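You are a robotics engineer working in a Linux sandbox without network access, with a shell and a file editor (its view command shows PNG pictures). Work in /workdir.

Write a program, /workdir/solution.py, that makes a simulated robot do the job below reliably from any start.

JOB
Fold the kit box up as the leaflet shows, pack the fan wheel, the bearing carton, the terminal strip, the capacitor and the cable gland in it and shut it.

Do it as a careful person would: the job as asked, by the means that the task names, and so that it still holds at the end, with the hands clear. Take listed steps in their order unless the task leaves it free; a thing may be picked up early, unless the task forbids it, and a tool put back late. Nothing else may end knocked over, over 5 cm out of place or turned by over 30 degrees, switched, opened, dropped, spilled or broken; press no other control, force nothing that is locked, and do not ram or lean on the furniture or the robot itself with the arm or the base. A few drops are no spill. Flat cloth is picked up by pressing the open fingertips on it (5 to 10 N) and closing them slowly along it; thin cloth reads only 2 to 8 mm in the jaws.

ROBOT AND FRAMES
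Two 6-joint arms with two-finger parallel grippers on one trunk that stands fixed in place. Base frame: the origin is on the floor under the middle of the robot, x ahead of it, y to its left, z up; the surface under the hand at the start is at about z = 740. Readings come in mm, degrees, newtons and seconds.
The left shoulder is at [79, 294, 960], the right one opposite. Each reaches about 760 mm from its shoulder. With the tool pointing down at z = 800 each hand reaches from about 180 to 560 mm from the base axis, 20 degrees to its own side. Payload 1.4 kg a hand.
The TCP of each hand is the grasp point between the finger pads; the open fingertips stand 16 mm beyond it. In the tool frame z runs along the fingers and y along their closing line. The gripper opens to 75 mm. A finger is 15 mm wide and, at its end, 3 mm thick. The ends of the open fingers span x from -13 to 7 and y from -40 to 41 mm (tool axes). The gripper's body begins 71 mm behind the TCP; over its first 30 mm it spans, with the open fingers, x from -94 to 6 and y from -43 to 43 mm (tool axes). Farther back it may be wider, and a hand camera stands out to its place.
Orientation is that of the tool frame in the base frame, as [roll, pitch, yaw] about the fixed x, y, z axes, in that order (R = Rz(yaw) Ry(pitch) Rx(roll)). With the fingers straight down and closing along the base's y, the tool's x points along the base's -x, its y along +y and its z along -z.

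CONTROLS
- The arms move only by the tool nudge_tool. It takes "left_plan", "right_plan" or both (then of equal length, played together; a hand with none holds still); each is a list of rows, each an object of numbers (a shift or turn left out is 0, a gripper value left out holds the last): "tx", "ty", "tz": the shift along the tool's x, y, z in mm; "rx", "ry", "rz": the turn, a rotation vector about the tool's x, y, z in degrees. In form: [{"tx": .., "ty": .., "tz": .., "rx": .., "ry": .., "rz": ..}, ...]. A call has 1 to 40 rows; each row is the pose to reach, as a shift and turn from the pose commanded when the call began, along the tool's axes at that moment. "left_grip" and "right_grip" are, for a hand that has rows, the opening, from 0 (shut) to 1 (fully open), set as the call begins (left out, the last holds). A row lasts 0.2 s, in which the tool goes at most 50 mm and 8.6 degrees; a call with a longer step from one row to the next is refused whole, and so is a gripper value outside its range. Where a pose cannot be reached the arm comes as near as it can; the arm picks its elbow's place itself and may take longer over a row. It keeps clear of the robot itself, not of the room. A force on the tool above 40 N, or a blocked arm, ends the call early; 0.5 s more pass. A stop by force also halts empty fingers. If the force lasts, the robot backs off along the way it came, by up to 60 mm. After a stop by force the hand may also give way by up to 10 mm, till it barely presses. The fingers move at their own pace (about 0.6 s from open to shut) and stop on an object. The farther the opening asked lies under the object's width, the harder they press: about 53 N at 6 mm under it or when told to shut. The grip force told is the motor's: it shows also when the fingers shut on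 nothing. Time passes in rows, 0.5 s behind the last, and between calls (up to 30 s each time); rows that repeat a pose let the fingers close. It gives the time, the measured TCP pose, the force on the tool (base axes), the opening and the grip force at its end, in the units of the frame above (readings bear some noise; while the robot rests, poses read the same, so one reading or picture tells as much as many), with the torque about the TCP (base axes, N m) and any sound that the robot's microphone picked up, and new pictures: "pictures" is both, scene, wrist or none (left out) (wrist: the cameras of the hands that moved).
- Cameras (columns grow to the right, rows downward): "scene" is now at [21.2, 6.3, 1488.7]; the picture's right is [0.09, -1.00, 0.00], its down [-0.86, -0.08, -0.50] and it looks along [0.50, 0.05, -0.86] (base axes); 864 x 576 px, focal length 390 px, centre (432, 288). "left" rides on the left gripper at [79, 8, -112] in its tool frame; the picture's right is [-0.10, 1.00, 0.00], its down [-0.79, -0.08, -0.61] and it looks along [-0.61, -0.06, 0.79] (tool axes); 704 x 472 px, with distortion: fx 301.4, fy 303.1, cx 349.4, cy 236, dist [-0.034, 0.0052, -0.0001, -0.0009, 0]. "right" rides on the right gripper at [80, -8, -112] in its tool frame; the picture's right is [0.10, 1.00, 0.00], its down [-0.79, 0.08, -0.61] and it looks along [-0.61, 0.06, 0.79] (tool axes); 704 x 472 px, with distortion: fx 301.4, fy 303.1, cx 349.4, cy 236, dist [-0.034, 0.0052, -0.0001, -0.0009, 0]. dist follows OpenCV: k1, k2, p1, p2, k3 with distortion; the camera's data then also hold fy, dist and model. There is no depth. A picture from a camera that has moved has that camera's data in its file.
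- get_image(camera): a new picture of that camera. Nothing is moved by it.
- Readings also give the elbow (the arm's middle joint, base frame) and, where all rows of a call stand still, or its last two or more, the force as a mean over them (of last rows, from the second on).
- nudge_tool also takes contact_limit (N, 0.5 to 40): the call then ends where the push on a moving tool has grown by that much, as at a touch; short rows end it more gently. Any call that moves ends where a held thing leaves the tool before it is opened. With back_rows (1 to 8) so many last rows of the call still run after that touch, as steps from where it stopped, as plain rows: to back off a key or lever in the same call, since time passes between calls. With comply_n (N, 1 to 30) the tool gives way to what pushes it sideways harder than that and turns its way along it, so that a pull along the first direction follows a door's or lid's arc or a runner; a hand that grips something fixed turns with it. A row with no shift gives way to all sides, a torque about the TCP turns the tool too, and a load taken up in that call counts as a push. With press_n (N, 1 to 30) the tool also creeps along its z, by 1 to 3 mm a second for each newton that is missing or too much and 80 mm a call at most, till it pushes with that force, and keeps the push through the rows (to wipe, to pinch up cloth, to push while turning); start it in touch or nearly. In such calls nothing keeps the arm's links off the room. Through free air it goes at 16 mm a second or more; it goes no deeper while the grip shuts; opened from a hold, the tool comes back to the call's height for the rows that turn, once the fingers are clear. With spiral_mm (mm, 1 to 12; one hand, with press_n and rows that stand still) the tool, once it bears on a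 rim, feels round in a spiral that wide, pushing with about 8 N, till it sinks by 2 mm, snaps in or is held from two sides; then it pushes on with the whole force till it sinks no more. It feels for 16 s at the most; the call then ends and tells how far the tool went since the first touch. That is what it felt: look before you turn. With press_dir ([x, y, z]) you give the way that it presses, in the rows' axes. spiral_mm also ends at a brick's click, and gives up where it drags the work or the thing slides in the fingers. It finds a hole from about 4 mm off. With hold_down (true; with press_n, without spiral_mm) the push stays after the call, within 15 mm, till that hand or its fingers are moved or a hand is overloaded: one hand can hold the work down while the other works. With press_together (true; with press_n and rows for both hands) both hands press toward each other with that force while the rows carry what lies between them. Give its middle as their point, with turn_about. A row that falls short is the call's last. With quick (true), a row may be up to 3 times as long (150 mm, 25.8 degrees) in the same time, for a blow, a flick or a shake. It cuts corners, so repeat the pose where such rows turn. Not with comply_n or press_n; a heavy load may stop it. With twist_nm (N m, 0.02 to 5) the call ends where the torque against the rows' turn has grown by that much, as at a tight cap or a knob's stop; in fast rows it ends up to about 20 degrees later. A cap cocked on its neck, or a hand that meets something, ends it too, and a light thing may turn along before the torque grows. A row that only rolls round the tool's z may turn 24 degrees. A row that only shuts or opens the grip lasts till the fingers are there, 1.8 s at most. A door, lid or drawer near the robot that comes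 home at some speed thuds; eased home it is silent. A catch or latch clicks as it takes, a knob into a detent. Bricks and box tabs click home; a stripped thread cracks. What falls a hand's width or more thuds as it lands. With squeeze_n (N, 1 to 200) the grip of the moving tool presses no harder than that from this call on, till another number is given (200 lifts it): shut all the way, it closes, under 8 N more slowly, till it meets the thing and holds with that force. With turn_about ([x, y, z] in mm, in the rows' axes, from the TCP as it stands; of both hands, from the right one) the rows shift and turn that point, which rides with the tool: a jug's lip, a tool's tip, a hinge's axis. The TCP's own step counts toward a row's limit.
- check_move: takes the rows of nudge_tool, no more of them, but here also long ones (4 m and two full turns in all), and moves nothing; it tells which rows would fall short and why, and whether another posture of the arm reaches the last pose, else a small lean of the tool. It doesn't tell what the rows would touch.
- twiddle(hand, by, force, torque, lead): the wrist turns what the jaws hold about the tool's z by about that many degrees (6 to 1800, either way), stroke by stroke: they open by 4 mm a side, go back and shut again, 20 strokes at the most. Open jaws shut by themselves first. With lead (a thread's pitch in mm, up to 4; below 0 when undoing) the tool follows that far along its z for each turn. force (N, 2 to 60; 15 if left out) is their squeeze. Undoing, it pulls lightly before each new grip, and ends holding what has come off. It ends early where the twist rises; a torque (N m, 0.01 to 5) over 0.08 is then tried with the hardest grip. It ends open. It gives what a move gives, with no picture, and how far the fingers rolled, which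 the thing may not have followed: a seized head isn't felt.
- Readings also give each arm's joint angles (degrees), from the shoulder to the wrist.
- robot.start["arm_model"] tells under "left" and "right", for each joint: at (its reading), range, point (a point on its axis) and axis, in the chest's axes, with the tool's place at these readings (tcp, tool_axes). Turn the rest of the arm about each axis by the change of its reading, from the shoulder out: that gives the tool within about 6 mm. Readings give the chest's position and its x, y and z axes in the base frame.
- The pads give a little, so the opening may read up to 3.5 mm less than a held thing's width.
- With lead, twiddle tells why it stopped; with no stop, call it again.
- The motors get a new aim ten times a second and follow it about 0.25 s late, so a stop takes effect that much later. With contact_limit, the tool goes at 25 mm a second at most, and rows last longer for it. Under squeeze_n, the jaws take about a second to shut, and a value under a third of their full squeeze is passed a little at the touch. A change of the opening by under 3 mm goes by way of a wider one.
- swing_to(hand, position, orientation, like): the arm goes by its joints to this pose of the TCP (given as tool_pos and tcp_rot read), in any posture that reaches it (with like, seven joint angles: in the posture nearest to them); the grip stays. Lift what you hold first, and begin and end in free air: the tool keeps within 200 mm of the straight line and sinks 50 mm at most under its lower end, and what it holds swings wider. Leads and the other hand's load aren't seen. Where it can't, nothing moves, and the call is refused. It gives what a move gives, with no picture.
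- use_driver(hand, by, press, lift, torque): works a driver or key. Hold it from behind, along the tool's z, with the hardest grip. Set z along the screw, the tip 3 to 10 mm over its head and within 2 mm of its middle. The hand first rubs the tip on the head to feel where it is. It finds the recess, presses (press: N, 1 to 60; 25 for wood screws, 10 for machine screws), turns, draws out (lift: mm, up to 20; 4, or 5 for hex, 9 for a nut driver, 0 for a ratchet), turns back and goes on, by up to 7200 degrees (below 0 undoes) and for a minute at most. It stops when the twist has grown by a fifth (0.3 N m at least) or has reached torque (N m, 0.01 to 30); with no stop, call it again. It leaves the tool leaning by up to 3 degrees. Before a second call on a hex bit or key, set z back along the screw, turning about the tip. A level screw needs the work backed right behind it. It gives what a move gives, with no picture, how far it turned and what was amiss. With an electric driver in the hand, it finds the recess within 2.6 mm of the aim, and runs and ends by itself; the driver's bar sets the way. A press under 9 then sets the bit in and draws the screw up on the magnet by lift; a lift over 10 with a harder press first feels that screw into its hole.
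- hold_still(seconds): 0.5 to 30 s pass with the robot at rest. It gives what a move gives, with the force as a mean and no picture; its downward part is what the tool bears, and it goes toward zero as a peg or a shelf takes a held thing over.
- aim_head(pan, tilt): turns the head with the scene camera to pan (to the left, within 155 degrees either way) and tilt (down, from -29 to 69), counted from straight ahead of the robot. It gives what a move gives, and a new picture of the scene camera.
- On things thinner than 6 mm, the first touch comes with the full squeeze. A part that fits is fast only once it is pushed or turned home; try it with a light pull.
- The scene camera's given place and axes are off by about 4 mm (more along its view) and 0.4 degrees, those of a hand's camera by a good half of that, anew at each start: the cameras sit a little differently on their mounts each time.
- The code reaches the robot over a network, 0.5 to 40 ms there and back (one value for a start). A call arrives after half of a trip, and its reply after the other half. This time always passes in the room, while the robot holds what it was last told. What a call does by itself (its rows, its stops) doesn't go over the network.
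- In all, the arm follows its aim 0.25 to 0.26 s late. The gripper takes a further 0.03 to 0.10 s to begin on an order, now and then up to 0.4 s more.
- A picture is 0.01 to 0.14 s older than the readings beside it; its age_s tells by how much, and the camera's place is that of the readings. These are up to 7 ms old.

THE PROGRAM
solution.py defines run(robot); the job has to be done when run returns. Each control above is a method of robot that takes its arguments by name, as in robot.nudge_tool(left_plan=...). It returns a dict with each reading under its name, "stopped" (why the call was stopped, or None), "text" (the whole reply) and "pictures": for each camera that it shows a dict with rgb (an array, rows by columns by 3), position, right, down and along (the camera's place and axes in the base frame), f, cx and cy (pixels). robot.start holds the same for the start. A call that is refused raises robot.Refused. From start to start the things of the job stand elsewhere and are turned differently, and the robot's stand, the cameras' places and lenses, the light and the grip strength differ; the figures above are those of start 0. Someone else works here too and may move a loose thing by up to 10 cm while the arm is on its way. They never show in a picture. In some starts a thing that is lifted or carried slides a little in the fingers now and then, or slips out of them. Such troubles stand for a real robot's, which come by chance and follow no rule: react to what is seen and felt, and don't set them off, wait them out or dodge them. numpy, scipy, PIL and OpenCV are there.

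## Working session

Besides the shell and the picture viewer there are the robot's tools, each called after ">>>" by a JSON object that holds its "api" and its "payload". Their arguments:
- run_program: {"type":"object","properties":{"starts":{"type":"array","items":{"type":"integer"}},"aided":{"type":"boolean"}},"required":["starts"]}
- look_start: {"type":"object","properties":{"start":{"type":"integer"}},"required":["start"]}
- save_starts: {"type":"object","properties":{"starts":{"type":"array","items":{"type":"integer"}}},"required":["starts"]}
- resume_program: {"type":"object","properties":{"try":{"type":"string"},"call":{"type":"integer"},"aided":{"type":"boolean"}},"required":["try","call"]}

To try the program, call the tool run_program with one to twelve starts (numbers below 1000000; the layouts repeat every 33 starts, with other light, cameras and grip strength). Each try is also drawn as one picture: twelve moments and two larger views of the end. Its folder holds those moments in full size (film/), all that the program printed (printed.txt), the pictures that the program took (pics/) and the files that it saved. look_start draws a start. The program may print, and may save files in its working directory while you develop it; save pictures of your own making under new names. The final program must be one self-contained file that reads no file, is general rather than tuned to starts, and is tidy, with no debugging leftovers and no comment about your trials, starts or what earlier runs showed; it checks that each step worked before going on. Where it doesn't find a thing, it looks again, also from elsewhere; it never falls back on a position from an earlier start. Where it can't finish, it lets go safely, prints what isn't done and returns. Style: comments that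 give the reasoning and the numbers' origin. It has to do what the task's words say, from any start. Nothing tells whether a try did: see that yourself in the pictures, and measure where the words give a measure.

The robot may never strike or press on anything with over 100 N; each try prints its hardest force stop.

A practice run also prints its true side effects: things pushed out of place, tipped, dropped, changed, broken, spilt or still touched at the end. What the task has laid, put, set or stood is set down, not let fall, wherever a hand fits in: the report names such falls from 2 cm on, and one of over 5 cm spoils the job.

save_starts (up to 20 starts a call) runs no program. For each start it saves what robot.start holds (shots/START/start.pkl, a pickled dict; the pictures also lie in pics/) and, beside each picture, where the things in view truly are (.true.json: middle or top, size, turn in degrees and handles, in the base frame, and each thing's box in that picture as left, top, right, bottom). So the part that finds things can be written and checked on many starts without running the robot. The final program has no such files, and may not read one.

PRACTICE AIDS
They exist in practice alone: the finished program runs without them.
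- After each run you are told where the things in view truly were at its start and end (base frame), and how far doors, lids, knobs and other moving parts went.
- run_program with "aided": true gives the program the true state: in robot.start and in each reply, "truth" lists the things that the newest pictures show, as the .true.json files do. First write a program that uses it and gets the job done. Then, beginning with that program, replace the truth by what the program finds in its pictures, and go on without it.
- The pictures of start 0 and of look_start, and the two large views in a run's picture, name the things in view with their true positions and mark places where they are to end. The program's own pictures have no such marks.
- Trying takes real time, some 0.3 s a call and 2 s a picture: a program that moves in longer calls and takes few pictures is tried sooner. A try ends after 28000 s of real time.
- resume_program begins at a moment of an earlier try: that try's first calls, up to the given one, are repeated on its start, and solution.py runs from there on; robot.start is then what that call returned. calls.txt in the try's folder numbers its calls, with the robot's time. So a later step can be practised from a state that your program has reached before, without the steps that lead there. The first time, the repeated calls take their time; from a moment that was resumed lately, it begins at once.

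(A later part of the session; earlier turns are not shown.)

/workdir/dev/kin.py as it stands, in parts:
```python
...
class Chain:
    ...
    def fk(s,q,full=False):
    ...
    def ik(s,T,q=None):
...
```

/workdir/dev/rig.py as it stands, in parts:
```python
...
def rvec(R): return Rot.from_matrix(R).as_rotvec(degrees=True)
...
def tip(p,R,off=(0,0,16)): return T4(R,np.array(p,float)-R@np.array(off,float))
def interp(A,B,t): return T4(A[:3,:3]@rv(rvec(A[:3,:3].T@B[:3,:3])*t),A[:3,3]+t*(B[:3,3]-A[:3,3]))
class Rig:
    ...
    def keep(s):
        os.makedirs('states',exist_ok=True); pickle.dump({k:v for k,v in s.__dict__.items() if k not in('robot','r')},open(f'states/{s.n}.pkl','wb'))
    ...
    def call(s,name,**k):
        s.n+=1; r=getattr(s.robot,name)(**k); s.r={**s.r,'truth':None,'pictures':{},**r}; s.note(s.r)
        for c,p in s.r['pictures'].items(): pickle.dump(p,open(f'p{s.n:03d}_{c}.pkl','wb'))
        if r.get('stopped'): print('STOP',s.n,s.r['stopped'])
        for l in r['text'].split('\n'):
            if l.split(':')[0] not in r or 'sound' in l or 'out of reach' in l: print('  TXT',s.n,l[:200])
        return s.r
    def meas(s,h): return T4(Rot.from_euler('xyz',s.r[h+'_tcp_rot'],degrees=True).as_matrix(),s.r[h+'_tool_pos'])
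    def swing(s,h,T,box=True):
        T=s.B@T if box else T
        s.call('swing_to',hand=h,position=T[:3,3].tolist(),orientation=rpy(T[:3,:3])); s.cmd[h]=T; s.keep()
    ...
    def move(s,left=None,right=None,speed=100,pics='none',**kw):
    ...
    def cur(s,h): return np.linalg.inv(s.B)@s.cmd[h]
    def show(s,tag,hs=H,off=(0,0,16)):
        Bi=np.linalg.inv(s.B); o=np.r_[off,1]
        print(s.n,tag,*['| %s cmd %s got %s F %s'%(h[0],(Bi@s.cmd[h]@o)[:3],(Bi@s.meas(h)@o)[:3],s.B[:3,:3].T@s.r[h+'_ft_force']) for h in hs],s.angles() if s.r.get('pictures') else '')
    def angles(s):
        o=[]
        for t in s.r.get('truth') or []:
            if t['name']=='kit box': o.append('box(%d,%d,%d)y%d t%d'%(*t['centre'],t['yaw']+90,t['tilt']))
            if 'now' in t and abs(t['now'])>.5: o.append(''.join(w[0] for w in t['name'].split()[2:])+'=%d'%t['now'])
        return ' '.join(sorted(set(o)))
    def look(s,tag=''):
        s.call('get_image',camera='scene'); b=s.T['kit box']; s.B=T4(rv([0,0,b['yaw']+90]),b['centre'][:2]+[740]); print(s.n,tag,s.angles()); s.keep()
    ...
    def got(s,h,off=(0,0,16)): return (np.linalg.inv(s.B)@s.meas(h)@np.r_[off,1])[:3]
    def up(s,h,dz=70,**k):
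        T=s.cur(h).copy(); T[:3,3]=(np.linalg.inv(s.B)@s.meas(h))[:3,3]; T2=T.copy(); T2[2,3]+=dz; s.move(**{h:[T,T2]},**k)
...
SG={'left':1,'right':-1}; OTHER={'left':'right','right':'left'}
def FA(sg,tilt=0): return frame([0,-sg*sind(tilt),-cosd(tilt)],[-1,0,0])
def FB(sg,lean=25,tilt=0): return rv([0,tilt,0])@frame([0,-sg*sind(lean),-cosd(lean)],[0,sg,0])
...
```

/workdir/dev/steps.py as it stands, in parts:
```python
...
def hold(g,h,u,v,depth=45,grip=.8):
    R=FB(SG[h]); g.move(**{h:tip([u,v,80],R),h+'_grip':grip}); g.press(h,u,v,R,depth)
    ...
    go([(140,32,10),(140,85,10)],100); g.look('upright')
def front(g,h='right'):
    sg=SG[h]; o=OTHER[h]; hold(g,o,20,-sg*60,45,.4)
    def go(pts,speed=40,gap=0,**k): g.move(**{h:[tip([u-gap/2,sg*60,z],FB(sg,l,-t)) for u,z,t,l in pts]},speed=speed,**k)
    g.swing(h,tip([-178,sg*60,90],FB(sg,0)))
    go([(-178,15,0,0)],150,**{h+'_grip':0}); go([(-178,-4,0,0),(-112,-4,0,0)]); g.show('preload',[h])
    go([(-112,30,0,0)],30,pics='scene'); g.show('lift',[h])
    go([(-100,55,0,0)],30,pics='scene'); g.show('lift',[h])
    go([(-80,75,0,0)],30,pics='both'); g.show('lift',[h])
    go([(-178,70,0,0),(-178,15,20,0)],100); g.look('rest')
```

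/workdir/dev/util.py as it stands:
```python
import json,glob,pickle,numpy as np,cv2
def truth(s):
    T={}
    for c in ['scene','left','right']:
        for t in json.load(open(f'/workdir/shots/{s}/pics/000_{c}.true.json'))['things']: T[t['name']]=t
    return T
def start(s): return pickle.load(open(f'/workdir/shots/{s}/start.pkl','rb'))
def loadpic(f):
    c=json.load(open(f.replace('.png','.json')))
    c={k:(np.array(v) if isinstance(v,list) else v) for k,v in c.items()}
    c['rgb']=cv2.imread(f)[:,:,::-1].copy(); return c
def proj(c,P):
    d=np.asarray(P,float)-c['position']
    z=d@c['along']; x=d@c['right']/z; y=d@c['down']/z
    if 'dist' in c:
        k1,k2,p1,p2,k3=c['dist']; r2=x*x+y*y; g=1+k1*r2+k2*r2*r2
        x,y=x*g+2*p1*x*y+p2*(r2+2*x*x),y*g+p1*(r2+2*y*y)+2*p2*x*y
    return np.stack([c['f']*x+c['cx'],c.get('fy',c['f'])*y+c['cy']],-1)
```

>>> {"api": "resume_program", "payload": {"try": "023_start3", "call": 11, "aided": true}}

```text
start 3: the program ran to its end; ended at 93 s after 48 calls; force stops 0; side effects: kit box is still touched; picture: runs/032_start3/film.png
truly, at the start (base frame, mm): kit box middle [462.0, 6.0, 741.0], turned -89.0 degrees; fan wheel middle [411.0, -340.0, 749.0], turned -49.0 degrees; kit box inside top [463.0, 6.0, 743.0], turned -89.0 degrees; bearing carton middle [491.0, 304.0, 748.0], turned -169.0 degrees; terminal strip middle [527.0, 231.0, 751.0], turned -17.0 degrees; capacitor middle [379.0, 235.0, 749.0], turned 110.0 degrees; cable gland middle [660.0, -314.0, 751.0], turned -69.0 degrees; kit box right front ear middle [372.0, -129.0, 741.0], turned to -0.0 degrees (shut 90.0, open 0.0); kit box inner wall middle [321.0, 4.0, 741.0], turned to -0.0 degrees (shut 90.0, open 0.0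); kit box wall top middle [347.0, 4.0, 741.0], turned to -0.0 degrees (shut 90.0, open 0.0); kit box front wall middle [372.0, 5.0, 741.0], turned to -0.0 degrees (shut 90.0, open 0.0); kit box right side middle [464.0, -128.0, 741.0], turned to 0.0 degrees (shut 90.0, open 0.0); kit box right back ear middle [553.0, -126.0, 741.0], turned to 0.0 degrees (shut 90.0, open 0.0); kit box left front ear middle [368.0, 139.0, 741.0], turned to -0.0 degrees (shut 90.0, open 0.0); kit box back wall middle [551.0, 8.0, 741.0], turned to -0.0 degrees (shut 90.0, open 0.0); kit box left side middle [459.0, 140.0, 741.0], turned to 0.0 degrees (shut 90.0, open 0.0)
truly, at the end (base frame, mm): kit box middle [435.0, 4.0, 741.0], turned -90.0 degrees; fan wheel middle [411.0, -340.0, 749.0], turned -49.0 degrees; kit box inside top [437.0, 4.0, 743.0], turned -90.0 degrees; bearing carton middle [491.0, 304.0, 748.0], turned -169.0 degrees; terminal strip middle [527.0, 231.0, 751.0], turned -17.0 degrees; capacitor middle [379.0, 235.0, 749.0], turned 110.0 degrees; cable gland middle [660.0, -314.0, 751.0], turned -69.0 degrees; kit box right side middle [436.0, -130.0, 741.0], turned to 0.0 degrees (shut 90.0, open 0.0); kit box back wall middle [524.0, 5.0, 741.0], turned to 0.0 degrees (shut 90.0, open 0.0); kit box right front ear middle [344.0, -130.0, 742.0], turned to 0.0 degrees (shut 90.0, open 0.0); kit box right back ear middle [525.0, -129.0, 742.0], turned to 0.3 degrees (shut 90.0, open 0.0); kit box left side middle [434.0, 139.0, 742.0], turned to 0.1 degrees (shut 90.0, open 0.0); kit box front wall middle [346.0, 4.0, 742.0], turned to 0.0 degrees (shut 90.0, open 0.0); kit box wall top middle [320.0, 3.0, 742.0], turned to -0.0 degrees (shut 90.0, open 0.0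); kit box left back ear middle [522.0, 139.0, 742.0], turned to 0.2 degrees (shut 90.0, open 0.0); kit box left front ear middle [342.0, 138.0, 742.0], turned to 0.0 degrees (shut 90.0, open 0.0)
truly, parts that move: kit box right front ear turns from 90 (shut) to 0 (open) degrees: -0 at the start, -0 to -0 on the way, 0 at the end; kit box inner wall turns from 90 (shut) to 0 (open) degrees: -0 at the start, -0 to -0 on the way, -0 at the end; kit box wall top turns from 90 (shut) to 0 (open) degrees: -0 at the start, -0 to -0 on the way, -0 at the end; kit box front wall turns from 90 (shut) to 0 (open) degrees: -0 at the start, -0 to -0 on the way, 0 at the end; kit box right side turns from 90 (shut) to 0 (open) degrees: 0 at the start, 0 to 10 on the way, 0 at the end; kit box right back ear turns from 90 (shut) to 0 (open) degrees: 0 at the start, 0 to 0.3 on the way, 0.3 at the end; kit box left front ear turns from 90 (shut) to 0 (open) degrees: -0 at the start, -0 to -0 on the way, 0 at the end; kit box back wall turns from 90 (shut) to 0 (open) degrees: -0 at the start, -0 to 0.1 on the way, 0 at the end
14 hold | l cmd [ -0.  30. -42.] got [ 1.1 28.1  3.4] F [-3.3  5.7 20. ] 
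in 5 20 [   0.  -152.3    0.9] [   0.5 -141.9   16.2] box(433,9,741)y1 t0 rs=1
in 5 35 [  -0.6 -150.6    2.9] [  -5.8 -135.2   10.8] box(433,8,741)y1 t0
in 15 25 [   1.2 -151.2   -0.1] [   0.3 -136.6   15.8] box(434,7,741)y1 t0 rs=1
in 30 25 [   2.5 -151.3    0.1] [  -1.1 -138.4   14.2] box(434,7,741)y1 t0
out 0 25 [  -0.2 -151.4   -0.1] [  -3.5 -138.1   14. ] box(434,7,741)y1 t0
out 0 45 [  -0.1 -150.7    0.2] [   0.  -150.4    9.1] box(434,7,741)y1 t0 rs=10
out 10 25 [   1.6 -150.9    0.2] [  -0.6 -137.3   15.6] box(434,6,741)y1 t0 rs=1
out 10 45 [  -0.4 -149.6    0.2] [  -0.1 -149.4    7.4] box(434,6,741)y1 t0 rs=7
out 20 35 [   2.  -150.1    0.4] [  -4.3 -128.8   11.3] box(434,6,741)y1 t0 rs=1
in 5 50 [  -0.2 -149.9    4.8] [  -9.1 -117.1   11.5] box(435,6,741)y1 t0
in 15 50 [   1.5 -149.6    0.2] [   1.5 -149.8    6.6] box(435,5,741)y1 t0 rs=6
59  box(435,4,741)y0 t0
```

```bash
cd /workdir; python3 - <<'E'
s=open('dev/steps.py').read()
s=s[:s.index('def front')]+'''
def shifted(T,d): T=T.copy(); T[:3,3]+=d; return T
def front(g,h='right'):
    sg=SG[h]; o=OTHER[h]; V=sg*10
    def P(u,z,t,l=22,v=V): return tip([u,v,z],FB(sg,l,-t))
    def go(pts,speed=40,**k): g.move(**{h:[P(*p) for p in pts]},speed=speed,**k)
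    g.swing(h,P(-178,90,5)); hold(g,o,15,-sg*10,45,.8); H0=g.cur(o)
    go([(-178,15,5)],150,**{h+'_grip':0}); go([(-175,-3,5),(-160,-3,5)]); go([(-100,-3,5)],**{o:shifted(H0,[-30,0,0])}); g.show('preload')
    go([(-100,30,5)],30,pics='scene'); g.show('lift',[h])
    go([(-95,55,5)],30,pics='scene'); g.show('lift',[h])
    go([(-80,70,5,22,sg*30)],30,pics='both'); g.show('lift',[h])
    go([(-150,65,5),(-178,60,5),(-178,15,20)],100,**{o:H0}); g.look('rest')
'''
open('dev/steps.py','w').write(s)
E
cat > solution.py <<'E'
import sys; sys.path.insert(0,'/workdir/dev')
from steps import *
def run(robot):
    g=Rig(robot,('025',114))
    g.up('left'); g.look()
    front(g)
E
```

```text
(no output)
```

>>> {"api": "resume_program", "payload": {"try": "025_start3", "call": 114, "aided": true}}

```text
start 3: the program ran to its end; ended at 288 s after 14 calls; force stops 1, the hardest at 40 N; side effects: none; picture: runs/033_start3/film.png
truly, at the start (base frame, mm): kit box middle [462.0, 6.0, 741.0], turned -89.0 degrees; fan wheel middle [411.0, -340.0, 749.0], turned -49.0 degrees; kit box inside top [463.0, 6.0, 743.0], turned -89.0 degrees; bearing carton middle [491.0, 304.0, 748.0], turned -169.0 degrees; terminal strip middle [527.0, 231.0, 751.0], turned -17.0 degrees; capacitor middle [379.0, 235.0, 749.0], turned 110.0 degrees; cable gland middle [660.0, -314.0, 751.0], turned -69.0 degrees; kit box right front ear middle [372.0, -129.0, 741.0], turned to -0.0 degrees (shut 90.0, open 0.0); kit box inner wall middle [321.0, 4.0, 741.0], turned to -0.0 degrees (shut 90.0, open 0.0); kit box wall top middle [347.0, 4.0, 741.0], turned to -0.0 degrees (shut 90.0, open 0.0); kit box front wall middle [372.0, 5.0, 741.0], turned to -0.0 degrees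 (shut 90.0, open 0.0); kit box right side middle [464.0, -128.0, 741.0], turned to 0.0 degrees (shut 90.0, open 0.0); kit box right back ear middle [553.0, -126.0, 741.0], turned to 0.0 degrees (shut 90.0, open 0.0); kit box left front ear middle [368.0, 139.0, 741.0], turned to -0.0 degrees (shut 90.0, open 0.0); kit box back wall middle [551.0, 8.0, 741.0], turned to -0.0 degrees (shut 90.0, open 0.0); kit box left side middle [459.0, 140.0, 741.0], turned to 0.0 degrees (shut 90.0, open 0.0)
truly, at the end (base frame, mm): kit box middle [463.0, 4.0, 741.0], turned -90.0 degrees; fan wheel middle [411.0, -340.0, 749.0], turned -49.0 degrees; kit box inside top [464.0, 4.0, 743.0], turned -90.0 degrees; bearing carton middle [491.0, 304.0, 748.0], turned -169.0 degrees; terminal strip middle [527.0, 231.0, 751.0], turned -17.0 degrees; capacitor middle [325.0, 315.0, 749.0], turned 119.0 degrees; cable gland middle [660.0, -314.0, 751.0], turned -69.0 degrees; kit box inner wall middle [322.0, 3.0, 742.0], turned to -0.0 degrees (shut 90.0, open 0.0); kit box wall top middle [347.0, 3.0, 742.0], turned to 0.0 degrees (shut 90.0, open 0.0); kit box back wall middle [552.0, 4.0, 742.0], turned to 0.0 degrees (shut 90.0, open 0.0); kit box left back ear middle [527.0, 92.0, 765.0], turned to 86.9 degrees (shut 90.0, open 0.0); kit box left side middle [462.0, 117.0, 764.0], turned to 86.9 degrees (shut 90.0, open 0.0); kit box front wall middle [373.0, 3.0, 742.0], turned to 0.1 degrees (shut 90.0, open 0.0); kit box left front ear middle [390.0, 89.0, 765.0], turned to 72.9 degrees (shut 90.0, open 0.0); kit box right back ear middle [526.0, -83.0, 765.0], turned to 90.0 degrees (shut 90.0, open 0.0); kit box right front ear middle [393.0, -81.0, 765.0], turned to 76.6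 degrees (shut 90.0, open 0.0)
truly, parts that move: kit box right front ear turns from 90 (shut) to 0 (open) degrees: -0 at the start, -0 to 76.7 on the way, 76.6 at the end; kit box inner wall turns from 90 (shut) to 0 (open) degrees: -0 at the start, -0 to -0 on the way, -0 at the end; kit box wall top turns from 90 (shut) to 0 (open) degrees: -0 at the start, -0 to -0 on the way, 0 at the end; kit box front wall turns from 90 (shut) to 0 (open) degrees: -0 at the start, -0 to 0.1 on the way, 0.1 at the end; kit box right side turns from 90 (shut) to 0 (open) degrees: 0 at the start, 0 to 87.7 on the way, 87.6 at the end; kit box right back ear turns from 90 (shut) to 0 (open) degrees: 0 at the start, 0 to 90 on the way, 90 at the end; kit box left front ear turns from 90 (shut) to 0 (open) degrees: -0 at the start, -0 to 73 on the way, 72.9 at the end; kit box back wall turns from 90 (shut) to 0 (open) degrees: -0 at the start, -0 to 0.1 on the way, 0 at the end
116  box(449,9,741)y0 t0 lbe=87 lfe=73 ls=86 rbe=90 rfe=76 rs=87
STOP 123 stopped in row 7 (left hand): the arm was blocked (hand on something outside); the commanded pose is now the measured one
123 preload | l cmd [13.6 10.3  8.5] got [13.6 10.3  8.5] F [-0.2 -1.  -0.1] | r cmd [-177.1   -9.4    4.5] got [-177.1   -9.4    4.5] F [ 0.3 -0.1  4.3] 
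124 lift | r cmd [-100.  -10.   30.] got [-94.6  -9.6  29.8] F [-0.5  1.  -0.8] box(459,8,741)y0 t0 lbe=87 lfe=72 ls=86 rbe=90 rfe=76 rs=87
  TXT 125 right hand out of reach, approached as far as the arm can: row 3 (row 3: the arm would meet the other arm; short by 7.0 mm and 0.0 degrees)
125 lift | r cmd [-95. -10.  55.] got [-92.9  -9.   36. ] F [ 0.6 -0.1 -0.6] box(459,8,741)y0 t0 lbe=87 lfe=72 ls=86 rbe=90 rfe=76 rs=87
126 lift | r cmd [-80. -30.  70.] got [-77.5 -30.8  53. ] F [1.1 0.1 0. ] box(459,8,741)y0 t0 lbe=87 lfe=72 ls=86 rbe=90 rfe=76
STOP 127 stopped in row 9 (right hand): the force on the tool passed its limit at 40 N (the readings are from after the stop); the commanded pose is now the measured one
128 rest box(463,4,741)y0 t0 lbe=86 lfe=72 ls=86 rbe=90 rfe=76
```

```bash
cd /workdir; cat > /tmp/je.py <<'E'
import sys; sys.path.insert(0,'/workdir/dev')
from steps import *; from util import start
m=start(3)['arm_model']; C={h:Chain(m[h],np.array([0,0,960.])) for h in H}
def je(h,R,p,d):
    q,e=C[h].ik(tip(p,R)); q2,e=C[h].ik(tip(np.add(p,d),R),q); print(h,p,d,q.round(),(q2-q).round(1))
je('left',FB(1),[464,19,743],[0,0,-45]); je('left',FB(1),[464,19,743],[-26,0,-45]); je('left',FB(1),[434,29,743],[0,0,-58]);je('left',FB(1),[460,-6,743],[-5,5,-65])
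je('right',FB(-1,0),[247,-64,740],[63,0,0]); je('right',FA(-1,0),[434,-144,740],[0,51,-4]);je('right',FB(-1,22),[275,0,740],[60,0,-3]);
E
python3 /tmp/je.py; grep -h -i "blocked" runs/*/printed.txt | cut -c1-250
```

```text
left [464, 19, 743] [0, 0, -45] [ 31.  53.  78.  35.  69. -56.] [-0.   5.6  0.7 -6.3 -0.  -0. ]
left [464, 19, 743] [-26, 0, -45] [ 31.  53.  78.  35.  69. -56.] [  1.7   1.4   9.5 -11.6   0.4   1.8]
left [434, 29, 743] [0, 0, -58] [ 32.  47.  90.  28.  69. -55.] [ 0.   8.   0.5 -8.5  0.   0. ]
left [460, -6, 743] [-5, 5, -65] [ 34.  55.  75.  35.  69. -53.] [ -0.2   6.8   3.3 -10.1  -0.   -0.2]
right [247, -64, 740] [63, 0, 0] [ 56.  33. 118.  29.  90. -34.] [ -8.    6.1 -11.3   5.3  -0.   -8. ]
right [434, -144, 740] [0, 51, -4] [20. 52. 82. 46. 90. 20.] [ 5.9  4.8 -8.4  3.6 -0.   5.9]
right [275, 0, 740] [60, 0, -3] [ 52.  31. 121.  10.  77. -36.] [ -7.    6.9 -12.    6.9  -2.   -6.9]
STOP 43 stopped in row 4 (right hand): the arm was blocked; the commanded pose is now the measured one
STOP 123 stopped in row 7 (left hand): the arm was blocked (hand on something outside); the commanded pose is now the measured one
```

```bash
cd /workdir; python3 - <<'E'
s=open('dev/steps.py').read()
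s=s[:s.index('def front')]+'''
def rerr(g,h): return g.B[:3,:3].T@rvec(g.meas(h)[:3,:3]@g.cmd[h][:3,:3].T)
def front(g,h='right'):
    sg=SG[h]; o=OTHER[h]; V=sg*30
    def P(u,z,t,l=22,v=V): return tip([u,v,z],FB(sg,l,-t))
    def go(pts,speed=40,**k): g.move(**{h:[P(*p) for p in pts]},speed=speed,**k)
    g.swing(h,P(-178,90,5)); hold(g,o,15,-sg*35,45,.8); g.show('hold',[o]); print(rerr(g,o))
    go([(-178,15,5)],150,**{h+'_grip':0}); go([(-175,-3,5),(-105,-3,5)]); g.show('preload')
    u=g.got(h)[0]+60; go([(u,-3,5)]); g.show('preload'); print(rerr(g,h),rerr(g,o))
    go([(u,30,5)],30,pics='scene'); g.show('lift',[h])
    go([(u,55,5)],30,pics='scene'); g.show('lift',[h])
    go([(u+10,70,5,22,sg*45)],30,pics='both'); g.show('lift',[h])
    go([(-150,65,5),(-178,60,5),(-178,25,20)],100); g.look('rest')
'''
open('dev/steps.py','w').write(s)
E
```

```text
(no output)
```

>>> {"api": "resume_program", "payload": {"try": "025_start3", "call": 114, "aided": true}}

```text
start 3: the program ran to its end; ended at 286 s after 14 calls; force stops 0; side effects: kit box is still touched; picture: runs/034_start3/film.png
truly, at the start (base frame, mm): kit box middle [462.0, 6.0, 741.0], turned -89.0 degrees; fan wheel middle [411.0, -340.0, 749.0], turned -49.0 degrees; kit box inside top [463.0, 6.0, 743.0], turned -89.0 degrees; bearing carton middle [491.0, 304.0, 748.0], turned -169.0 degrees; terminal strip middle [527.0, 231.0, 751.0], turned -17.0 degrees; capacitor middle [379.0, 235.0, 749.0], turned 110.0 degrees; cable gland middle [660.0, -314.0, 751.0], turned -69.0 degrees; kit box right front ear middle [372.0, -129.0, 741.0], turned to -0.0 degrees (shut 90.0, open 0.0); kit box inner wall middle [321.0, 4.0, 741.0], turned to -0.0 degrees (shut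 90.0, open 0.0); kit box wall top middle [347.0, 4.0, 741.0], turned to -0.0 degrees (shut 90.0, open 0.0); kit box front wall middle [372.0, 5.0, 741.0], turned to -0.0 degrees (shut 90.0, open 0.0); kit box right side middle [464.0, -128.0, 741.0], turned to 0.0 degrees (shut 90.0, open 0.0); kit box right back ear middle [553.0, -126.0, 741.0], turned to 0.0 degrees (shut 90.0, open 0.0); kit box left front ear middle [368.0, 139.0, 741.0], turned to -0.0 degrees (shut 90.0, open 0.0); kit box back wall middle [551.0, 8.0, 741.0], turned to -0.0 degrees (shut 90.0, open 0.0); kit box left side middle [459.0, 140.0, 741.0], turned to 0.0 degrees (shut 90.0, open 0.0)
truly, at the end (base frame, mm): kit box middle [464.0, 3.0, 741.0], turned -86.0 degrees; fan wheel middle [411.0, -340.0, 749.0], turned -49.0 degrees; kit box inside top [466.0, 3.0, 743.0], turned -86.0 degrees; bearing carton middle [491.0, 304.0, 748.0], turned -169.0 degrees; terminal strip middle [527.0, 231.0, 751.0], turned -17.0 degrees; capacitor middle [325.0, 315.0, 749.0], turned 119.0 degrees; cable gland middle [660.0, -314.0, 751.0], turned -69.0 degrees; kit box left back ear middle [523.0, 94.0, 765.0], turned to 86.9 degrees (shut 90.0, open 0.0); kit box inner wall middle [324.0, -6.0, 744.0], turned to 1.4 degrees (shut 90.0, open 0.0); kit box left side middle [457.0, 115.0, 764.0], turned to 86.9 degrees (shut 90.0, open 0.0); kit box back wall middle [554.0, 9.0, 741.0], turned to 0.1 degrees (shut 90.0, open 0.0); kit box wall top middle [350.0, -5.0, 742.0], turned to 1.3 degrees (shut 90.0, open 0.0); kit box left front ear middle [387.0, 84.0, 765.0], turned to 72.8 degrees (shut 90.0, open 0.0); kit box front wall middle [375.0, -3.0, 742.0], turned to 0.7 degrees (shut 90.0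, open 0.0); kit box right back ear middle [533.0, -80.0, 765.0], turned to 89.9 degrees (shut 90.0, open 0.0); kit box right front ear middle [400.0, -86.0, 765.0], turned to 76.5 degrees (shut 90.0, open 0.0)
truly, parts that move: kit box right front ear turns from 90 (shut) to 0 (open) degrees: -0 at the start, -0 to 76.7 on the way, 76.5 at the end; kit box inner wall turns from 90 (shut) to 0 (open) degrees: -0 at the start, -0 to 1.4 on the way, 1.4 at the end; kit box wall top turns from 90 (shut) to 0 (open) degrees: -0 at the start, -0 to 1.3 on the way, 1.3 at the end; kit box front wall turns from 90 (shut) to 0 (open) degrees: -0 at the start, -0 to 0.7 on the way, 0.7 at the end; kit box right side turns from 90 (shut) to 0 (open) degrees: 0 at the start, 0 to 87.7 on the way, 87.6 at the end; kit box right back ear turns from 90 (shut) to 0 (open) degrees: 0 at the start, 0 to 90 on the way, 89.9 at the end; kit box left front ear turns from 90 (shut) to 0 (open) degrees: -0 at the start, -0 to 73 on the way, 72.8 at the end; kit box back wall turns from 90 (shut) to 0 (open) degrees: -0 at the start, -0 to 0.1 on the way, 0.1 at the end
116  box(449,9,741)y0 t0 lbe=87 lfe=73 ls=86 rbe=90 rfe=76 rs=87
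120 hold | l cmd [ 15.  35. -42.] got [17.3 34.   3.5] F [-4.8  6.  18.9] 
[-1.3  0.8  0.8]
122 preload | l cmd [ 15.  35. -42.] got [17.5 33.9  3.4] F [-4.8  4.3 18.5] | r cmd [-105.  -30.   -3.] got [-164.   -30.3    2.9] F [-8.3 -1.   9.7] 
123 preload | l cmd [ 15.  35. -42.] got [17.5 33.9  3.4] F [-4.4  6.1 17.8] | r cmd [-104.  -30.   -3.] got [-161.9  -30.5    2.8] F [-9.6 -1.9  9.6] 
[ 0.6 12.5  1.3] [-1.3  0.8  0.9]
124 lift | r cmd [-104.  -30.   30.] got [-116.2  -32.3   24.1] F [0.1 0.1 0. ] box(464,3,741)y4 t0 fw=0 iw=1 lbe=86 lfe=72 ls=86 rbe=89 rfe=76 rs=87 wt=1
125 lift | r cmd [-104.  -30.   55.] got [-105.9  -30.1   51.3] F [-0.9  0.4 -0.6] box(464,3,741)y4 t0 fw=0 iw=1 lbe=86 lfe=72 ls=86 rbe=89 rfe=76 rs=87 wt=1
126 lift | r cmd [-94. -45.  70.] got [-95.5 -46.   66.6] F [-0.5  0.3 -0.9] box(464,3,741)y4 t0 fw=0 iw=1 lbe=86 lfe=72 ls=86 rbe=89 rfe=76 wt=1
128 rest box(464,3,741)y4 t0 fw=0 iw=1 lbe=86 lfe=72 ls=86 rbe=89 rfe=76 wt=1
```

```bash
cd /workdir; python3 - <<'E'
s=open('dev/rig.py').read()
s=s.replace("        if r.get('stopped'): print","        if name=='nudge_tool': pickle.dump((dict(s.cmd),{k:v for k,v in r.items() if k not in('pictures','text')}),open('log.pkl','ab'))\n        if r.get('stopped'): print")
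s+='''
from util import start as _st
_m=_st(3)['arm_model']; CH={h:Chain(_m[h],np.array([0,0,960.])) for h in H}
KJ=np.array([80,80,80,10,10,10.])
def loaded(g,h,T,F,off=(0,0,16)):
    """command (box frame) that leaves the tool at T while it exerts F at the point off"""
    W=g.B@T; q,e=CH[h].ik(W,np.array(g.r[h+'_joint angles'])[J]); A,P,ax=CH[h].fk(q,True)
    tau=np.cross(ax,(A@np.r_[off,1])[:3]-P)@(g.B[:3,:3]@F)/1000
    return T@np.linalg.inv(A)@CH[h].fk(q+np.degrees(tau/KJ))
'''
open('dev/rig.py','w').write(s)
E
cat > solution.py <<'E'
import sys; sys.path.insert(0,'/workdir/dev')
from steps import *
def run(robot):
    g=Rig(robot,('025',114))
    g.up('left'); g.up('right'); g.look(); h='left'
    for R in (FB(1),FA(1)):
      T=tip([0,50,3],R); g.swing(h,shifted(T,[0,0,90])); 
      for F in ([0,0,-20],[-4,0,-20],[-7,0,-20],[-10,0,-20],[0,0,-20],[0,7,-20],[0,-7,-20],[7,0,-20],[0,0,-28]):
        if g.got(h)[2]>5.5: g.move(left=shifted(T,[0,0,8])); g.move(left=loaded(g,h,T,[0,0,-20]),speed=30)
        g.move(left=loaded(g,h,T,F),speed=30); g.show(str(F),[h]); print('     ',rvec((np.linalg.inv(g.B)@g.meas(h))[:3,:3]@R.T))
      g.move(left=[loaded(g,h,T,[0,0,-10]),T,shifted(T,[0,0,90])]); g.look()
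E
```

```text
(no output)
```

>>> {"api": "resume_program", "payload": {"try": "025_start3", "call": 114, "aided": true}}

```text
start 3: the program ran to its end; ended at 331 s after 33 calls; force stops 0; side effects: none; picture: runs/035_start3/film.png
truly, at the start (base frame, mm): kit box middle [462.0, 6.0, 741.0], turned -89.0 degrees; fan wheel middle [411.0, -340.0, 749.0], turned -49.0 degrees; kit box inside top [463.0, 6.0, 743.0], turned -89.0 degrees; bearing carton middle [491.0, 304.0, 748.0], turned -169.0 degrees; terminal strip middle [527.0, 231.0, 751.0], turned -17.0 degrees; capacitor middle [379.0, 235.0, 749.0], turned 110.0 degrees; cable gland middle [660.0, -314.0, 751.0], turned -69.0 degrees; kit box right front ear middle [372.0, -129.0, 741.0], turned to -0.0 degrees (shut 90.0, open 0.0); kit box inner wall middle [321.0, 4.0, 741.0], turned to -0.0 degrees (shut 90.0, open 0.0); kit box wall top middle [347.0, 4.0, 741.0], turned to -0.0 degrees (shut 90.0, open 0.0); kit box front wall middle [372.0, 5.0, 741.0], turned to -0.0 degrees (shut 90.0, open 0.0); kit box right side middle [464.0, -128.0, 741.0], turned to 0.0 degrees (shut 90.0, open 0.0); kit box right back ear middle [553.0, -126.0, 741.0], turned to 0.0 degrees (shut 90.0, open 0.0); kit box left front ear middle [368.0, 139.0, 741.0], turned to -0.0 degrees (shut 90.0, open 0.0); kit box back wall middle [551.0, 8.0, 741.0], turned to -0.0 degrees (shut 90.0, open 0.0); kit box left side middle [459.0, 140.0, 741.0], turned to 0.0 degrees (shut 90.0, open 0.0)
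truly, at the end (base frame, mm): kit box middle [438.0, 8.0, 741.0], turned -90.0 degrees; fan wheel middle [411.0, -340.0, 749.0], turned -49.0 degrees; kit box inside top [439.0, 8.0, 743.0], turned -90.0 degrees; bearing carton middle [491.0, 304.0, 748.0], turned -169.0 degrees; terminal strip middle [527.0, 231.0, 751.0], turned -17.0 degrees; capacitor middle [325.0, 315.0, 749.0], turned 119.0 degrees; cable gland middle [660.0, -314.0, 751.0], turned -69.0 degrees; kit box left side middle [438.0, 121.0, 764.0], turned to 86.8 degrees (shut 90.0, open 0.0); kit box left back ear middle [502.0, 96.0, 765.0], turned to 86.9 degrees (shut 90.0, open 0.0); kit box left front ear middle [366.0, 94.0, 765.0], turned to 72.8 degrees (shut 90.0, open 0.0); kit box back wall middle [527.0, 8.0, 742.0], turned to 0.0 degrees (shut 90.0, open 0.0); kit box right side middle [438.0, -104.0, 764.0], turned to 87.5 degrees (shut 90.0, open 0.0); kit box front wall middle [348.0, 8.0, 742.0], turned to 0.0 degrees (shut 90.0, open 0.0); kit box right back ear middle [501.0, -79.0, 765.0], turned to 90.0 degrees (shut 90.0, open 0.0); kit box wall top middle [323.0, 8.0, 742.0], turned to 0.0 degrees (shut 90.0, open 0.0); kit box right front ear middle [368.0, -76.0, 765.0], turned to 76.5 degrees (shut 90.0, open 0.0)
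truly, parts that move: kit box right front ear turns from 90 (shut) to 0 (open) degrees: -0 at the start, -0 to 76.7 on the way, 76.5 at the end; kit box inner wall turns from 90 (shut) to 0 (open) degrees: -0 at the start, -0 to -0 on the way, -0 at the end; kit box wall top turns from 90 (shut) to 0 (open) degrees: -0 at the start, -0 to -0 on the way, 0 at the end; kit box front wall turns from 90 (shut) to 0 (open) degrees: -0 at the start, -0 to -0 on the way, 0 at the end; kit box right side turns from 90 (shut) to 0 (open) degrees: 0 at the start, 0 to 87.7 on the way, 87.5 at the end; kit box right back ear turns from 90 (shut) to 0 (open) degrees: 0 at the start, 0 to 90 on the way, 90 at the end; kit box left front ear turns from 90 (shut) to 0 (open) degrees: -0 at the start, -0 to 73 on the way, 72.8 at the end; kit box back wall turns from 90 (shut) to 0 (open) degrees: -0 at the start, -0 to 0.1 on the way, 0 at the end
117  box(449,9,741)y0 t0 lbe=87 lfe=73 ls=86 rbe=90 rfe=76 rs=87
121 [0, 0, -20] | l cmd [-55.6  92.5 -54.9] got [-5.3 55.7  2.1] F [ 0.4 -0.3 20.4] 
      [1.3 1.4 0.5]
122 [-4, 0, -20] | l cmd [-91.4  98.4 -55.7] got [-10.9  56.2   0.2] F [ 2.4  0.2 20.9] 
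      [1.6 2.2 0.3]
123 [-7, 0, -20] | l cmd [-117.5  103.1  -53.6] got [-12.4  55.6   0.3] F [ 6.7 -1.2 20.5] 
      [1.4 2.4 0.2]
STOP 124 stopped in row 5 (left hand): the arm was blocked (hand on something outside); the commanded pose is now the measured one
124 [-10, 0, -20] | l cmd [-1.7 51.2  6.4] got [-1.7 51.2  6.4] F [0.6 0.  0.6] 
      [0.4 0.5 0.2]
127 [0, 0, -20] | l cmd [-55.7  92.5 -54.9] got [-10.3  57.4   0.4] F [ 1.  -0.5 21.8] 
      [1.6 1.7 0. ]
128 [0, 7, -20] | l cmd [-67.9 136.  -58. ] got [-9.7 62.1 -0.1] F [ 1.6 -6.5 22.5] 
      [2.1 1.9 0.4]
129 [0, -7, -20] | l cmd [-46.1  48.4 -46.5] got [-8.8 52.3  2.5] F [-0.2  6.9 21. ] 
      [ 0.4  1.5 -0.2]
130 [7, 0, -20] | l cmd [  8.   83.9 -43.6] got [-3.9 57.6  2.6] F [-4.5  1.2 21.9] 
      [1.1 0.8 0.4]
131 [0, 0, -28] | l cmd [-79.8 110.6 -73. ] got [-13.5  59.   -4.3] F [ 3.3 -0.6 28.2] 
      [1.9 2.3 0.2]
133  box(449,8,741)y0 t0 lbe=87 lfe=72 ls=86 rbe=90 rfe=76 rs=87
137 [0, 0, -20] | l cmd [-18.2  69.1 -57.3] got [-3.3 53.1  0.3] F [-1.   2.  18.6] 
      [0.9 0.7 0.1]
138 [-4, 0, -20] | l cmd [-50.3  74.1 -56.1] got [-5.  52.   0.2] F [ 3.9  0.2 19. ] 
      [ 0.7  1.1 -0. ]
139 [-7, 0, -20] | l cmd [-73.7  77.9 -52.9] got [-7.8 52.6  0.2] F [ 4.2  1.1 19.2] 
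      [ 0.7  1.8 -0.1]
140 [-10, 0, -20] | l cmd [-96.1  81.7 -47.9] got [-22.5  54.5  -0.1] F [ 6.6 -0.2 16.9] 
      [ 1.   4.9 -0.1]
141 [0, 0, -20] | l cmd [-18.2  69.1 -57.3] got [-15.3  54.9   0.2] F [-2.2 -0.5 19.5] 
      [1.  3.6 0.2]
142 [0, 7, -20] | l cmd [-27.9 115.  -56.8] got [-14.1  58.4  -0.1] F [-0.6 -6.4 19.7] 
      [1.4 3.3 0.3]
143 [0, -7, -20] | l cmd [-10.7  22.4 -52. ] got [-16.7  50.5   0.7] F [-2.   6.5 19.2] 
      [0.3 3.4 0.1]
144 [7, 0, -20] | l cmd [ 39.7  61.6 -50.9] got [-12.2  56.1   0.4] F [-5.9  0.6 20.2] 
      [0.8 2.7 0.5]
145 [0, 0, -28] | l cmd [-27.6  78.  -80.4] got [-15.9  53.9  -1.1] F [-2.3  1.  26.4] 
      [ 1.   3.1 -0. ]
147  box(438,8,741)y0 t0 lbe=86 lfe=72 ls=86 rbe=90 rfe=76 rs=87
```

```bash
cd /workdir; cat > /tmp/je.py <<'E'
import sys; sys.path.insert(0,'/workdir/dev')
from steps import *
f=open('runs/035_start3/log.pkl','rb'); L=[]
while 1:
    try: L.append(pickle.load(f))
    except EOFError: break
h='left'; X=[];Y=[]
for cmd,r in L:
    q=np.array(r[h+'_joint angles'])[J]; M=T4(Rot.from_euler('xyz',r[h+'_tcp_rot'],degrees=True).as_matrix(),r[h+'_tool_pos'])
    A,P,ax=CH[h].fk(q,True); qc,e=CH[h].ik(cmd[h]@np.linalg.inv(M)@A,q)
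    tau=-(np.cross(ax,A[:3,3]-P)@r[h+'_ft_force']/1000+ax@r[h+'_wrist_torque'])
    print((qc-q).round(1),(tau).round(1),r['stopped'] and 'STOP',np.linalg.norm(A[:3,3]-M[:3,3]).round(2))
    if not r['stopped']: X.append(np.radians(qc-q)); Y.append(tau)
X=np.array(X);Y=np.array(Y); print((X*Y).sum(0)/(X*X).sum(0))
E
python3 /tmp/je.py
```

```text
[ 0.3 -0.3 -0.5  0.4  0.6  0.1] [-0.3  0.2  0.1  0.   0.1 -0. ] None 0.48
[ 0.2 -0.3 -0.5  0.4  0.6  0. ] [-0.3  0.1  0.3  0.2  0.2  0. ] None 0.38
[-0.   0.2  0.8 -0.7  0.2 -0. ] [ 0.4  0.1  0.3  0.2 -0.1  0. ] None 0.26
[-0.   6.2  3.6  2.   3.  -0.3] [-0.1  8.6  4.2  0.1  0.5  0. ] None 0.43
[ 0.1  6.2  3.6  1.9  3.1 -0.3] [-0.   8.7  4.8  0.5  0.6 -0. ] None 0.81
[0.6 6.8 4.1 6.8 1.1 0.6] [0.6 9.1 5.4 0.8 0.4 0. ] None 0.43
[ 1.   7.3  4.6 10.7 -0.1  1.4] [1.1 9.8 7.  1.8 0.2 0.2] None 0.53
[ 1.7  8.   6.3 15.6 -1.7  2.3] [ 0.2  0.4  0.4  0.2 -0.1 -0. ] STOP 0.26
[-0.1 -0.4 -0.2 -0.8 -0.3 -0. ] [ 0.4  0.8  1.1  0.6 -0.2  0.1] None 0.47
[-0.   6.6  2.6  2.   3.1  0.1] [0.1 9.4 5.1 0.3 0.6 0. ] None 0.18
[-0.   6.5  2.6  2.   3.1  0.1] [-0.   9.1  5.1  0.4  0.7 -0.1] None 0.35
[-1.5  7.   3.5  6.4  9.1  0.1] [-2.1 10.2  6.6  1.3  1.6 -0.1] None 0.58
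[ 1.8  6.1  1.8 -2.1 -2.4 -0. ] [ 2.5  8.   3.4 -0.5 -0.4 -0. ] None 0.33
[-0.8  5.7  1.2 -6.4  6.8 -1.7] [-0.7  8.   3.  -1.   0.9 -0.3] None 0.4
[-0.   8.6  3.5  3.8  4.5 -0.1] [ 0.4 12.   7.1  0.8  0.8  0. ] None 0.31
[-0.2 -1.3 -0.1 -1.8 -0.  -0.1] [ 0.1 -0.5 -0.3  0.  -0.1 -0. ] None 0.25
[ 0.1  0.6 -0.5  0.3  0.2 -0.1] [-0.3 -0.4 -0.3 -0.1  0.1 -0. ] None 0.72
[-0.1  5.9  2.8 -5.   2.  -0.2] [ 0.1  7.7  3.  -1.2  0.8  0.2] None 0.36
[-0.   5.9  2.9 -5.1  2.  -0.1] [ 0.5  7.9  3.3 -1.   0.5  0.1] None 0.15
[ 0.6  6.3  3.8 -0.2  0.3 -0.1] [ 1.   8.9  4.8  0.  -0.   0. ] None 0.51
[ 1.1  6.7  4.4  3.1 -0.8  0. ] [ 1.4  9.   4.8 -0.  -0.2  0. ] None 0.4
[ 1.5  7.   4.3  4.9 -1.1 -0.1] [ 1.5  8.4  5.1  0.5 -0.3  0. ] None 0.32
[-0.   5.6  2.8 -7.3  3.4 -0.2] [-0.6  8.1  3.2 -1.3  0.8 -0.1] None 0.28
[-1.7  6.4  3.  -1.9  9.2 -1.8] [-2.5  9.   4.7 -0.2  1.6 -0.3] None 0.3
[  1.6   5.5   1.2 -11.5  -2.5   1.3] [ 2.   7.2  2.1 -2.1 -0.3  0.2] None 0.24
[ -1.    5.3   0.3 -14.9   6.7  -0.3] [-1.1  7.4  2.  -2.3  0.9  0. ] None 0.42
[-0.3  8.5  2.9 -7.9  4.1 -0.2] [-0.1 10.9  4.3 -1.7  0.8  0. ] None 0.2
[-0.1 -0.5 -0.3  0.2  0.3 -0.1] [-0.3 -0.4 -0.3 -0.1  0.1  0. ] None 0.75
[71.  77.8 81.1  9.6 10.   8.2]
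```

```bash
cd /workdir; cat >> dev/rig.py <<'E'
def fmove(g,left=None,right=None,speed=40,**kw):
    """waypoints (T,F): actual tool pose and the force it exerts"""
    if not hasattr(g,'aim'): g.aim={}
    paths={}
    for h,p in (('left',left),('right',right)):
        if p is None: continue
        p=[(T,np.array(F,float)) for T,F in p]
        a=g.aim.get(h)
        first=(np.linalg.inv(g.B)@a[0],a[1]) if a and np.allclose(a[2],g.cmd[h]) else (g.cur(h),np.zeros(3))
        paths[h]=[first]+p
    n=max(map(len,paths.values())); out={h:[] for h in paths}
    for p in paths.values(): p+=[p[-1]]*(n-len(p))
    for i in range(n-1):
        k=max(1,*[int(np.ceil(max(np.linalg.norm(p[i+1][0][:3,3]-p[i][0][:3,3])/(speed*.2),np.linalg.norm(p[i+1][1]-p[i][1])/2,np.linalg.norm(rvec(p[i][0][:3,:3].T@p[i+1][0][:3,:3]))/5))) for p in paths.values()])
        for h,p in paths.items(): out[h]+=[loaded(g,h,interp(p[i][0],p[i+1][0],t),p[i][1]*(1-t)+p[i+1][1]*t) for t in np.arange(1,k+1)/k]
    ok=g.move(**out,speed=240,**kw)
    for h,p in paths.items(): g.aim[h]=(g.B@p[-1][0],p[-1][1],g.cmd[h].copy() if ok else np.eye(4))
    g.keep(); return ok
def fshow(g,tag,h,off=(0,0,16)):
    T=np.linalg.inv(g.B)@g.aim[h][0]; M=np.linalg.inv(g.B)@g.meas(h)
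    print(g.n,tag,h[0],'aim',(T@np.r_[off,1])[:3],'got',g.got(h,off),'rot',rvec(M[:3,:3]@T[:3,:3].T),'F',-g.B[:3,:3].T@g.r[h+'_ft_force'],g.angles() if g.r.get('pictures') else '')
E
python3 - <<'E'
s=open('dev/steps.py').read()
s=s[:s.index('def front')]+'''
Z=(0,0,0)
def fhold(g,h,u,v,R=None,F=(0,0,-20),grip=.8):
    R=FB(SG[h]) if R is None else R
    fmove(g,**{h:[(tip([u,v,70],R),Z),(tip([u,v,12],R),Z)],h+'_grip':grip},speed=150); T=tip([u,v,3],R)
    fmove(g,**{h:[(T,(0,0,-2)),(T,F)]},speed=25); return T
def front(g,h='right'):
    sg=SG[h]; o=OTHER[h]; V=sg*30
    def P(u,z,t=5,l=22,v=V): return tip([u,v,z],FB(sg,l,-t))
    def go(*pts,**k): fmove(g,**{h:list(pts)},**k)
    g.swing(h,P(-178,90)); H0=fhold(g,o,15,-sg*35,F=(-4,0,-22)); fshow(g,'hold',o)
    go((P(-175,12),Z),speed=150,**{h+'_grip':0}); go((P(-174,0),(0,0,-1.5)),(P(-165,0),(2,0,-1.5)),(P(-165,0),(9,0,-1.5)),speed=25); fshow(g,'pre',h)
    go((P(-165,0),(9,0,2.5)),(P(-163,20),(9,0,2.5)),speed=25,pics='scene'); fshow(g,'lift',h)
    go((P(-154,40),(8,0,1)),speed=25,pics='scene'); fshow(g,'lift',h)
    go((P(-135,62,5,22,sg*45),(7,0,0)),speed=25,pics='both'); fshow(g,'lift',h)
    go((P(-150,50),Z),(P(-178,50),Z),(P(-178,25,20),Z),speed=100); g.look('rest')
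'''
open('dev/steps.py','w').write(s)
E
```

```text
(no output)
```

>>> {"api": "resume_program", "payload": {"try": "025_start3", "call": 114, "aided": true}}

```text
start 3: the program ran to its end; ended at 331 s after 33 calls; force stops 0; side effects: none; picture: runs/036_start3/film.png
truly, at the start (base frame, mm): kit box middle [462.0, 6.0, 741.0], turned -89.0 degrees; fan wheel middle [411.0, -340.0, 749.0], turned -49.0 degrees; kit box inside top [463.0, 6.0, 743.0], turned -89.0 degrees; bearing carton middle [491.0, 304.0, 748.0], turned -169.0 degrees; terminal strip middle [527.0, 231.0, 751.0], turned -17.0 degrees; capacitor middle [379.0, 235.0, 749.0], turned 110.0 degrees; cable gland middle [660.0, -314.0, 751.0], turned -69.0 degrees; kit box right front ear middle [372.0, -129.0, 741.0], turned to -0.0 degrees (shut 90.0, open 0.0); kit box inner wall middle [321.0, 4.0, 741.0], turned to -0.0 degrees (shut 90.0, open 0.0); kit box wall top middle [347.0, 4.0, 741.0], turned to -0.0 degrees (shut 90.0, open 0.0); kit box front wall middle [372.0, 5.0, 741.0], turned to -0.0 degrees (shut 90.0, open 0.0); kit box right side middle [464.0, -128.0, 741.0], turned to 0.0 degrees (shut 90.0, open 0.0); kit box right back ear middle [553.0, -126.0, 741.0], turned to 0.0 degrees (shut 90.0, open 0.0); kit box left front ear middle [368.0, 139.0, 741.0], turned to -0.0 degrees (shut 90.0, open 0.0); kit box back wall middle [551.0, 8.0, 741.0], turned to -0.0 degrees (shut 90.0, open 0.0); kit box left side middle [459.0, 140.0, 741.0], turned to 0.0 degrees (shut 90.0, open 0.0)
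truly, at the end (base frame, mm): kit box middle [441.0, 9.0, 741.0], turned -90.0 degrees; fan wheel middle [411.0, -340.0, 749.0], turned -49.0 degrees; kit box inside top [443.0, 9.0, 743.0], turned -90.0 degrees; bearing carton middle [491.0, 304.0, 748.0], turned -169.0 degrees; terminal strip middle [527.0, 231.0, 751.0], turned -17.0 degrees; capacitor middle [325.0, 315.0, 749.0], turned 119.0 degrees; cable gland middle [660.0, -314.0, 751.0], turned -69.0 degrees; kit box left side middle [441.0, 122.0, 764.0], turned to 86.8 degrees (shut 90.0, open 0.0); kit box left back ear middle [506.0, 96.0, 765.0], turned to 86.9 degrees (shut 90.0, open 0.0); kit box left front ear middle [370.0, 94.0, 765.0], turned to 72.8 degrees (shut 90.0, open 0.0); kit box back wall middle [530.0, 9.0, 742.0], turned to 0.0 degrees (shut 90.0, open 0.0); kit box right side middle [441.0, -104.0, 764.0], turned to 87.5 degrees (shut 90.0, open 0.0); kit box front wall middle [352.0, 9.0, 742.0], turned to 0.1 degrees (shut 90.0, open 0.0); kit box right back ear middle [504.0, -78.0, 765.0], turned to 89.9 degrees (shut 90.0, open 0.0); kit box wall top middle [326.0, 9.0, 742.0], turned to 0.0 degrees (shut 90.0, open 0.0); kit box right front ear middle [371.0, -76.0, 765.0], turned to 76.5 degrees (shut 90.0, open 0.0)
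truly, parts that move: kit box right front ear turns from 90 (shut) to 0 (open) degrees: -0 at the start, -0 to 76.7 on the way, 76.5 at the end; kit box inner wall turns from 90 (shut) to 0 (open) degrees: -0 at the start, -0 to -0 on the way, -0 at the end; kit box wall top turns from 90 (shut) to 0 (open) degrees: -0 at the start, -0 to -0 on the way, 0 at the end; kit box front wall turns from 90 (shut) to 0 (open) degrees: -0 at the start, -0 to 0.1 on the way, 0.1 at the end; kit box right side turns from 90 (shut) to 0 (open) degrees: 0 at the start, 0 to 87.7 on the way, 87.5 at the end; kit box right back ear turns from 90 (shut) to 0 (open) degrees: 0 at the start, 0 to 90 on the way, 89.9 at the end; kit box left front ear turns from 90 (shut) to 0 (open) degrees: -0 at the start, -0 to 73 on the way, 72.8 at the end; kit box back wall turns from 90 (shut) to 0 (open) degrees: -0 at the start, -0 to 0.1 on the way, 0 at the end
117  box(449,9,741)y0 t0 lbe=87 lfe=73 ls=86 rbe=90 rfe=76 rs=87
121 [0, 0, -20] | l cmd [-55.7  92.5 -54.9] got [-6.2 54.7  2.1] F [ 0.6 -0.1 20.6] 
      [1.2 1.2 0.2]
122 [-4, 0, -20] | l cmd [-91.4  98.4 -55.7] got [-11.   55.7   0.5] F [ 2.8  0.4 20.5] 
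      [1.5 2.2 0.1]
123 [-7, 0, -20] | l cmd [-117.5  103.1  -53.6] got [-12.6  55.3   0.2] F [ 4.4 -0.3 20.6] 
      [1.4 2.6 0. ]
STOP 124 stopped in row 5 (left hand): the arm was blocked (hand on something outside); the commanded pose is now the measured one
124 [-10, 0, -20] | l cmd [-4.  51.5  6.4] got [-4.  51.5  6.4] F [-0.5 -0.8  2.1] 
      [0.4 0.8 0. ]
127 [0, 0, -20] | l cmd [-55.6  92.5 -54.9] got [-8.8 55.5  1.2] F [ 1.  -0.3 21.7] 
      [ 1.3  1.6 -0. ]
128 [0, 7, -20] | l cmd [-67.9 136.  -58. ] got [-9.4 61.  -0.2] F [ 1.7 -5.7 21.4] 
      [2.1 1.8 0.6]
129 [0, -7, -20] | l cmd [-46.1  48.4 -46.5] got [-8.2 51.2  2.7] F [ 0.3  6.1 22.2] 
      [ 0.5  1.2 -0.2]
130 [7, 0, -20] | l cmd [  8.   83.9 -43.6] got [-3.3 56.9  2.5] F [-5.3  0.9 21.5] 
      [1.3 0.7 0.5]
131 [0, 0, -28] | l cmd [-79.8 110.6 -73. ] got [-13.2  58.5  -4.9] F [ 3.6 -0.4 27.8] 
      [1.8 2.4 0.2]
133  box(449,8,741)y0 t0 lbe=87 lfe=72 ls=86 rbe=90 rfe=76 rs=87
137 [0, 0, -20] | l cmd [-18.2  69.2 -57.3] got [-3.9 52.6  0.3] F [ 1.4  0.7 19.5] 
      [ 0.8  0.5 -0. ]
138 [-4, 0, -20] | l cmd [-50.4  74.1 -56. ] got [-5.8 51.7  0.3] F [ 3.2 -0.2 19.1] 
      [ 0.7  1.2 -0.2]
139 [-7, 0, -20] | l cmd [-73.7  77.9 -52.9] got [-10.1  52.7  -0.4] F [ 6.  -1.  19.7] 
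      [ 0.8  2.  -0.3]
140 [-10, 0, -20] | l cmd [-96.1  81.7 -47.9] got [-21.1  53.9  -0.1] F [ 7.7 -1.  17.7] 
      [ 0.9  4.5 -0.3]
141 [0, 0, -20] | l cmd [-18.2  69.1 -57.3] got [-14.1  54.    0.2] F [-0.5 -0.6 20.3] 
      [0.8 3.1 0.1]
142 [0, 7, -20] | l cmd [-27.9 115.  -56.8] got [-13.5  58.1  -0.2] F [-3.3 -4.5 19.4] 
      [1.3 2.9 0.2]
143 [0, -7, -20] | l cmd [-10.7  22.4 -52. ] got [-15.5  49.9   0.8] F [-2.2  8.  19.6] 
      [ 0.2  2.9 -0. ]
144 [7, 0, -20] | l cmd [ 39.7  61.6 -50.9] got [-9.9 55.4  0.1] F [-5.9  2.4 22.6] 
      [1.  2.3 0.3]
145 [0, 0, -28] | l cmd [-27.6  78.  -80.4] got [-12.1  54.2  -1. ] F [-1.8  0.3 27.1] 
      [ 1.   2.4 -0.2]
147  box(441,9,741)y0 t0 lbe=86 lfe=72 ls=86 rbe=89 rfe=76 rs=87
```

```bash
cd /workdir; cat > solution.py <<'E'
import sys; sys.path.insert(0,'/workdir/dev')
from steps import *
def run(robot):
    g=Rig(robot,('025',114))
    g.up('left'); g.look()
    front(g)
E
```

```text
(no output)
```

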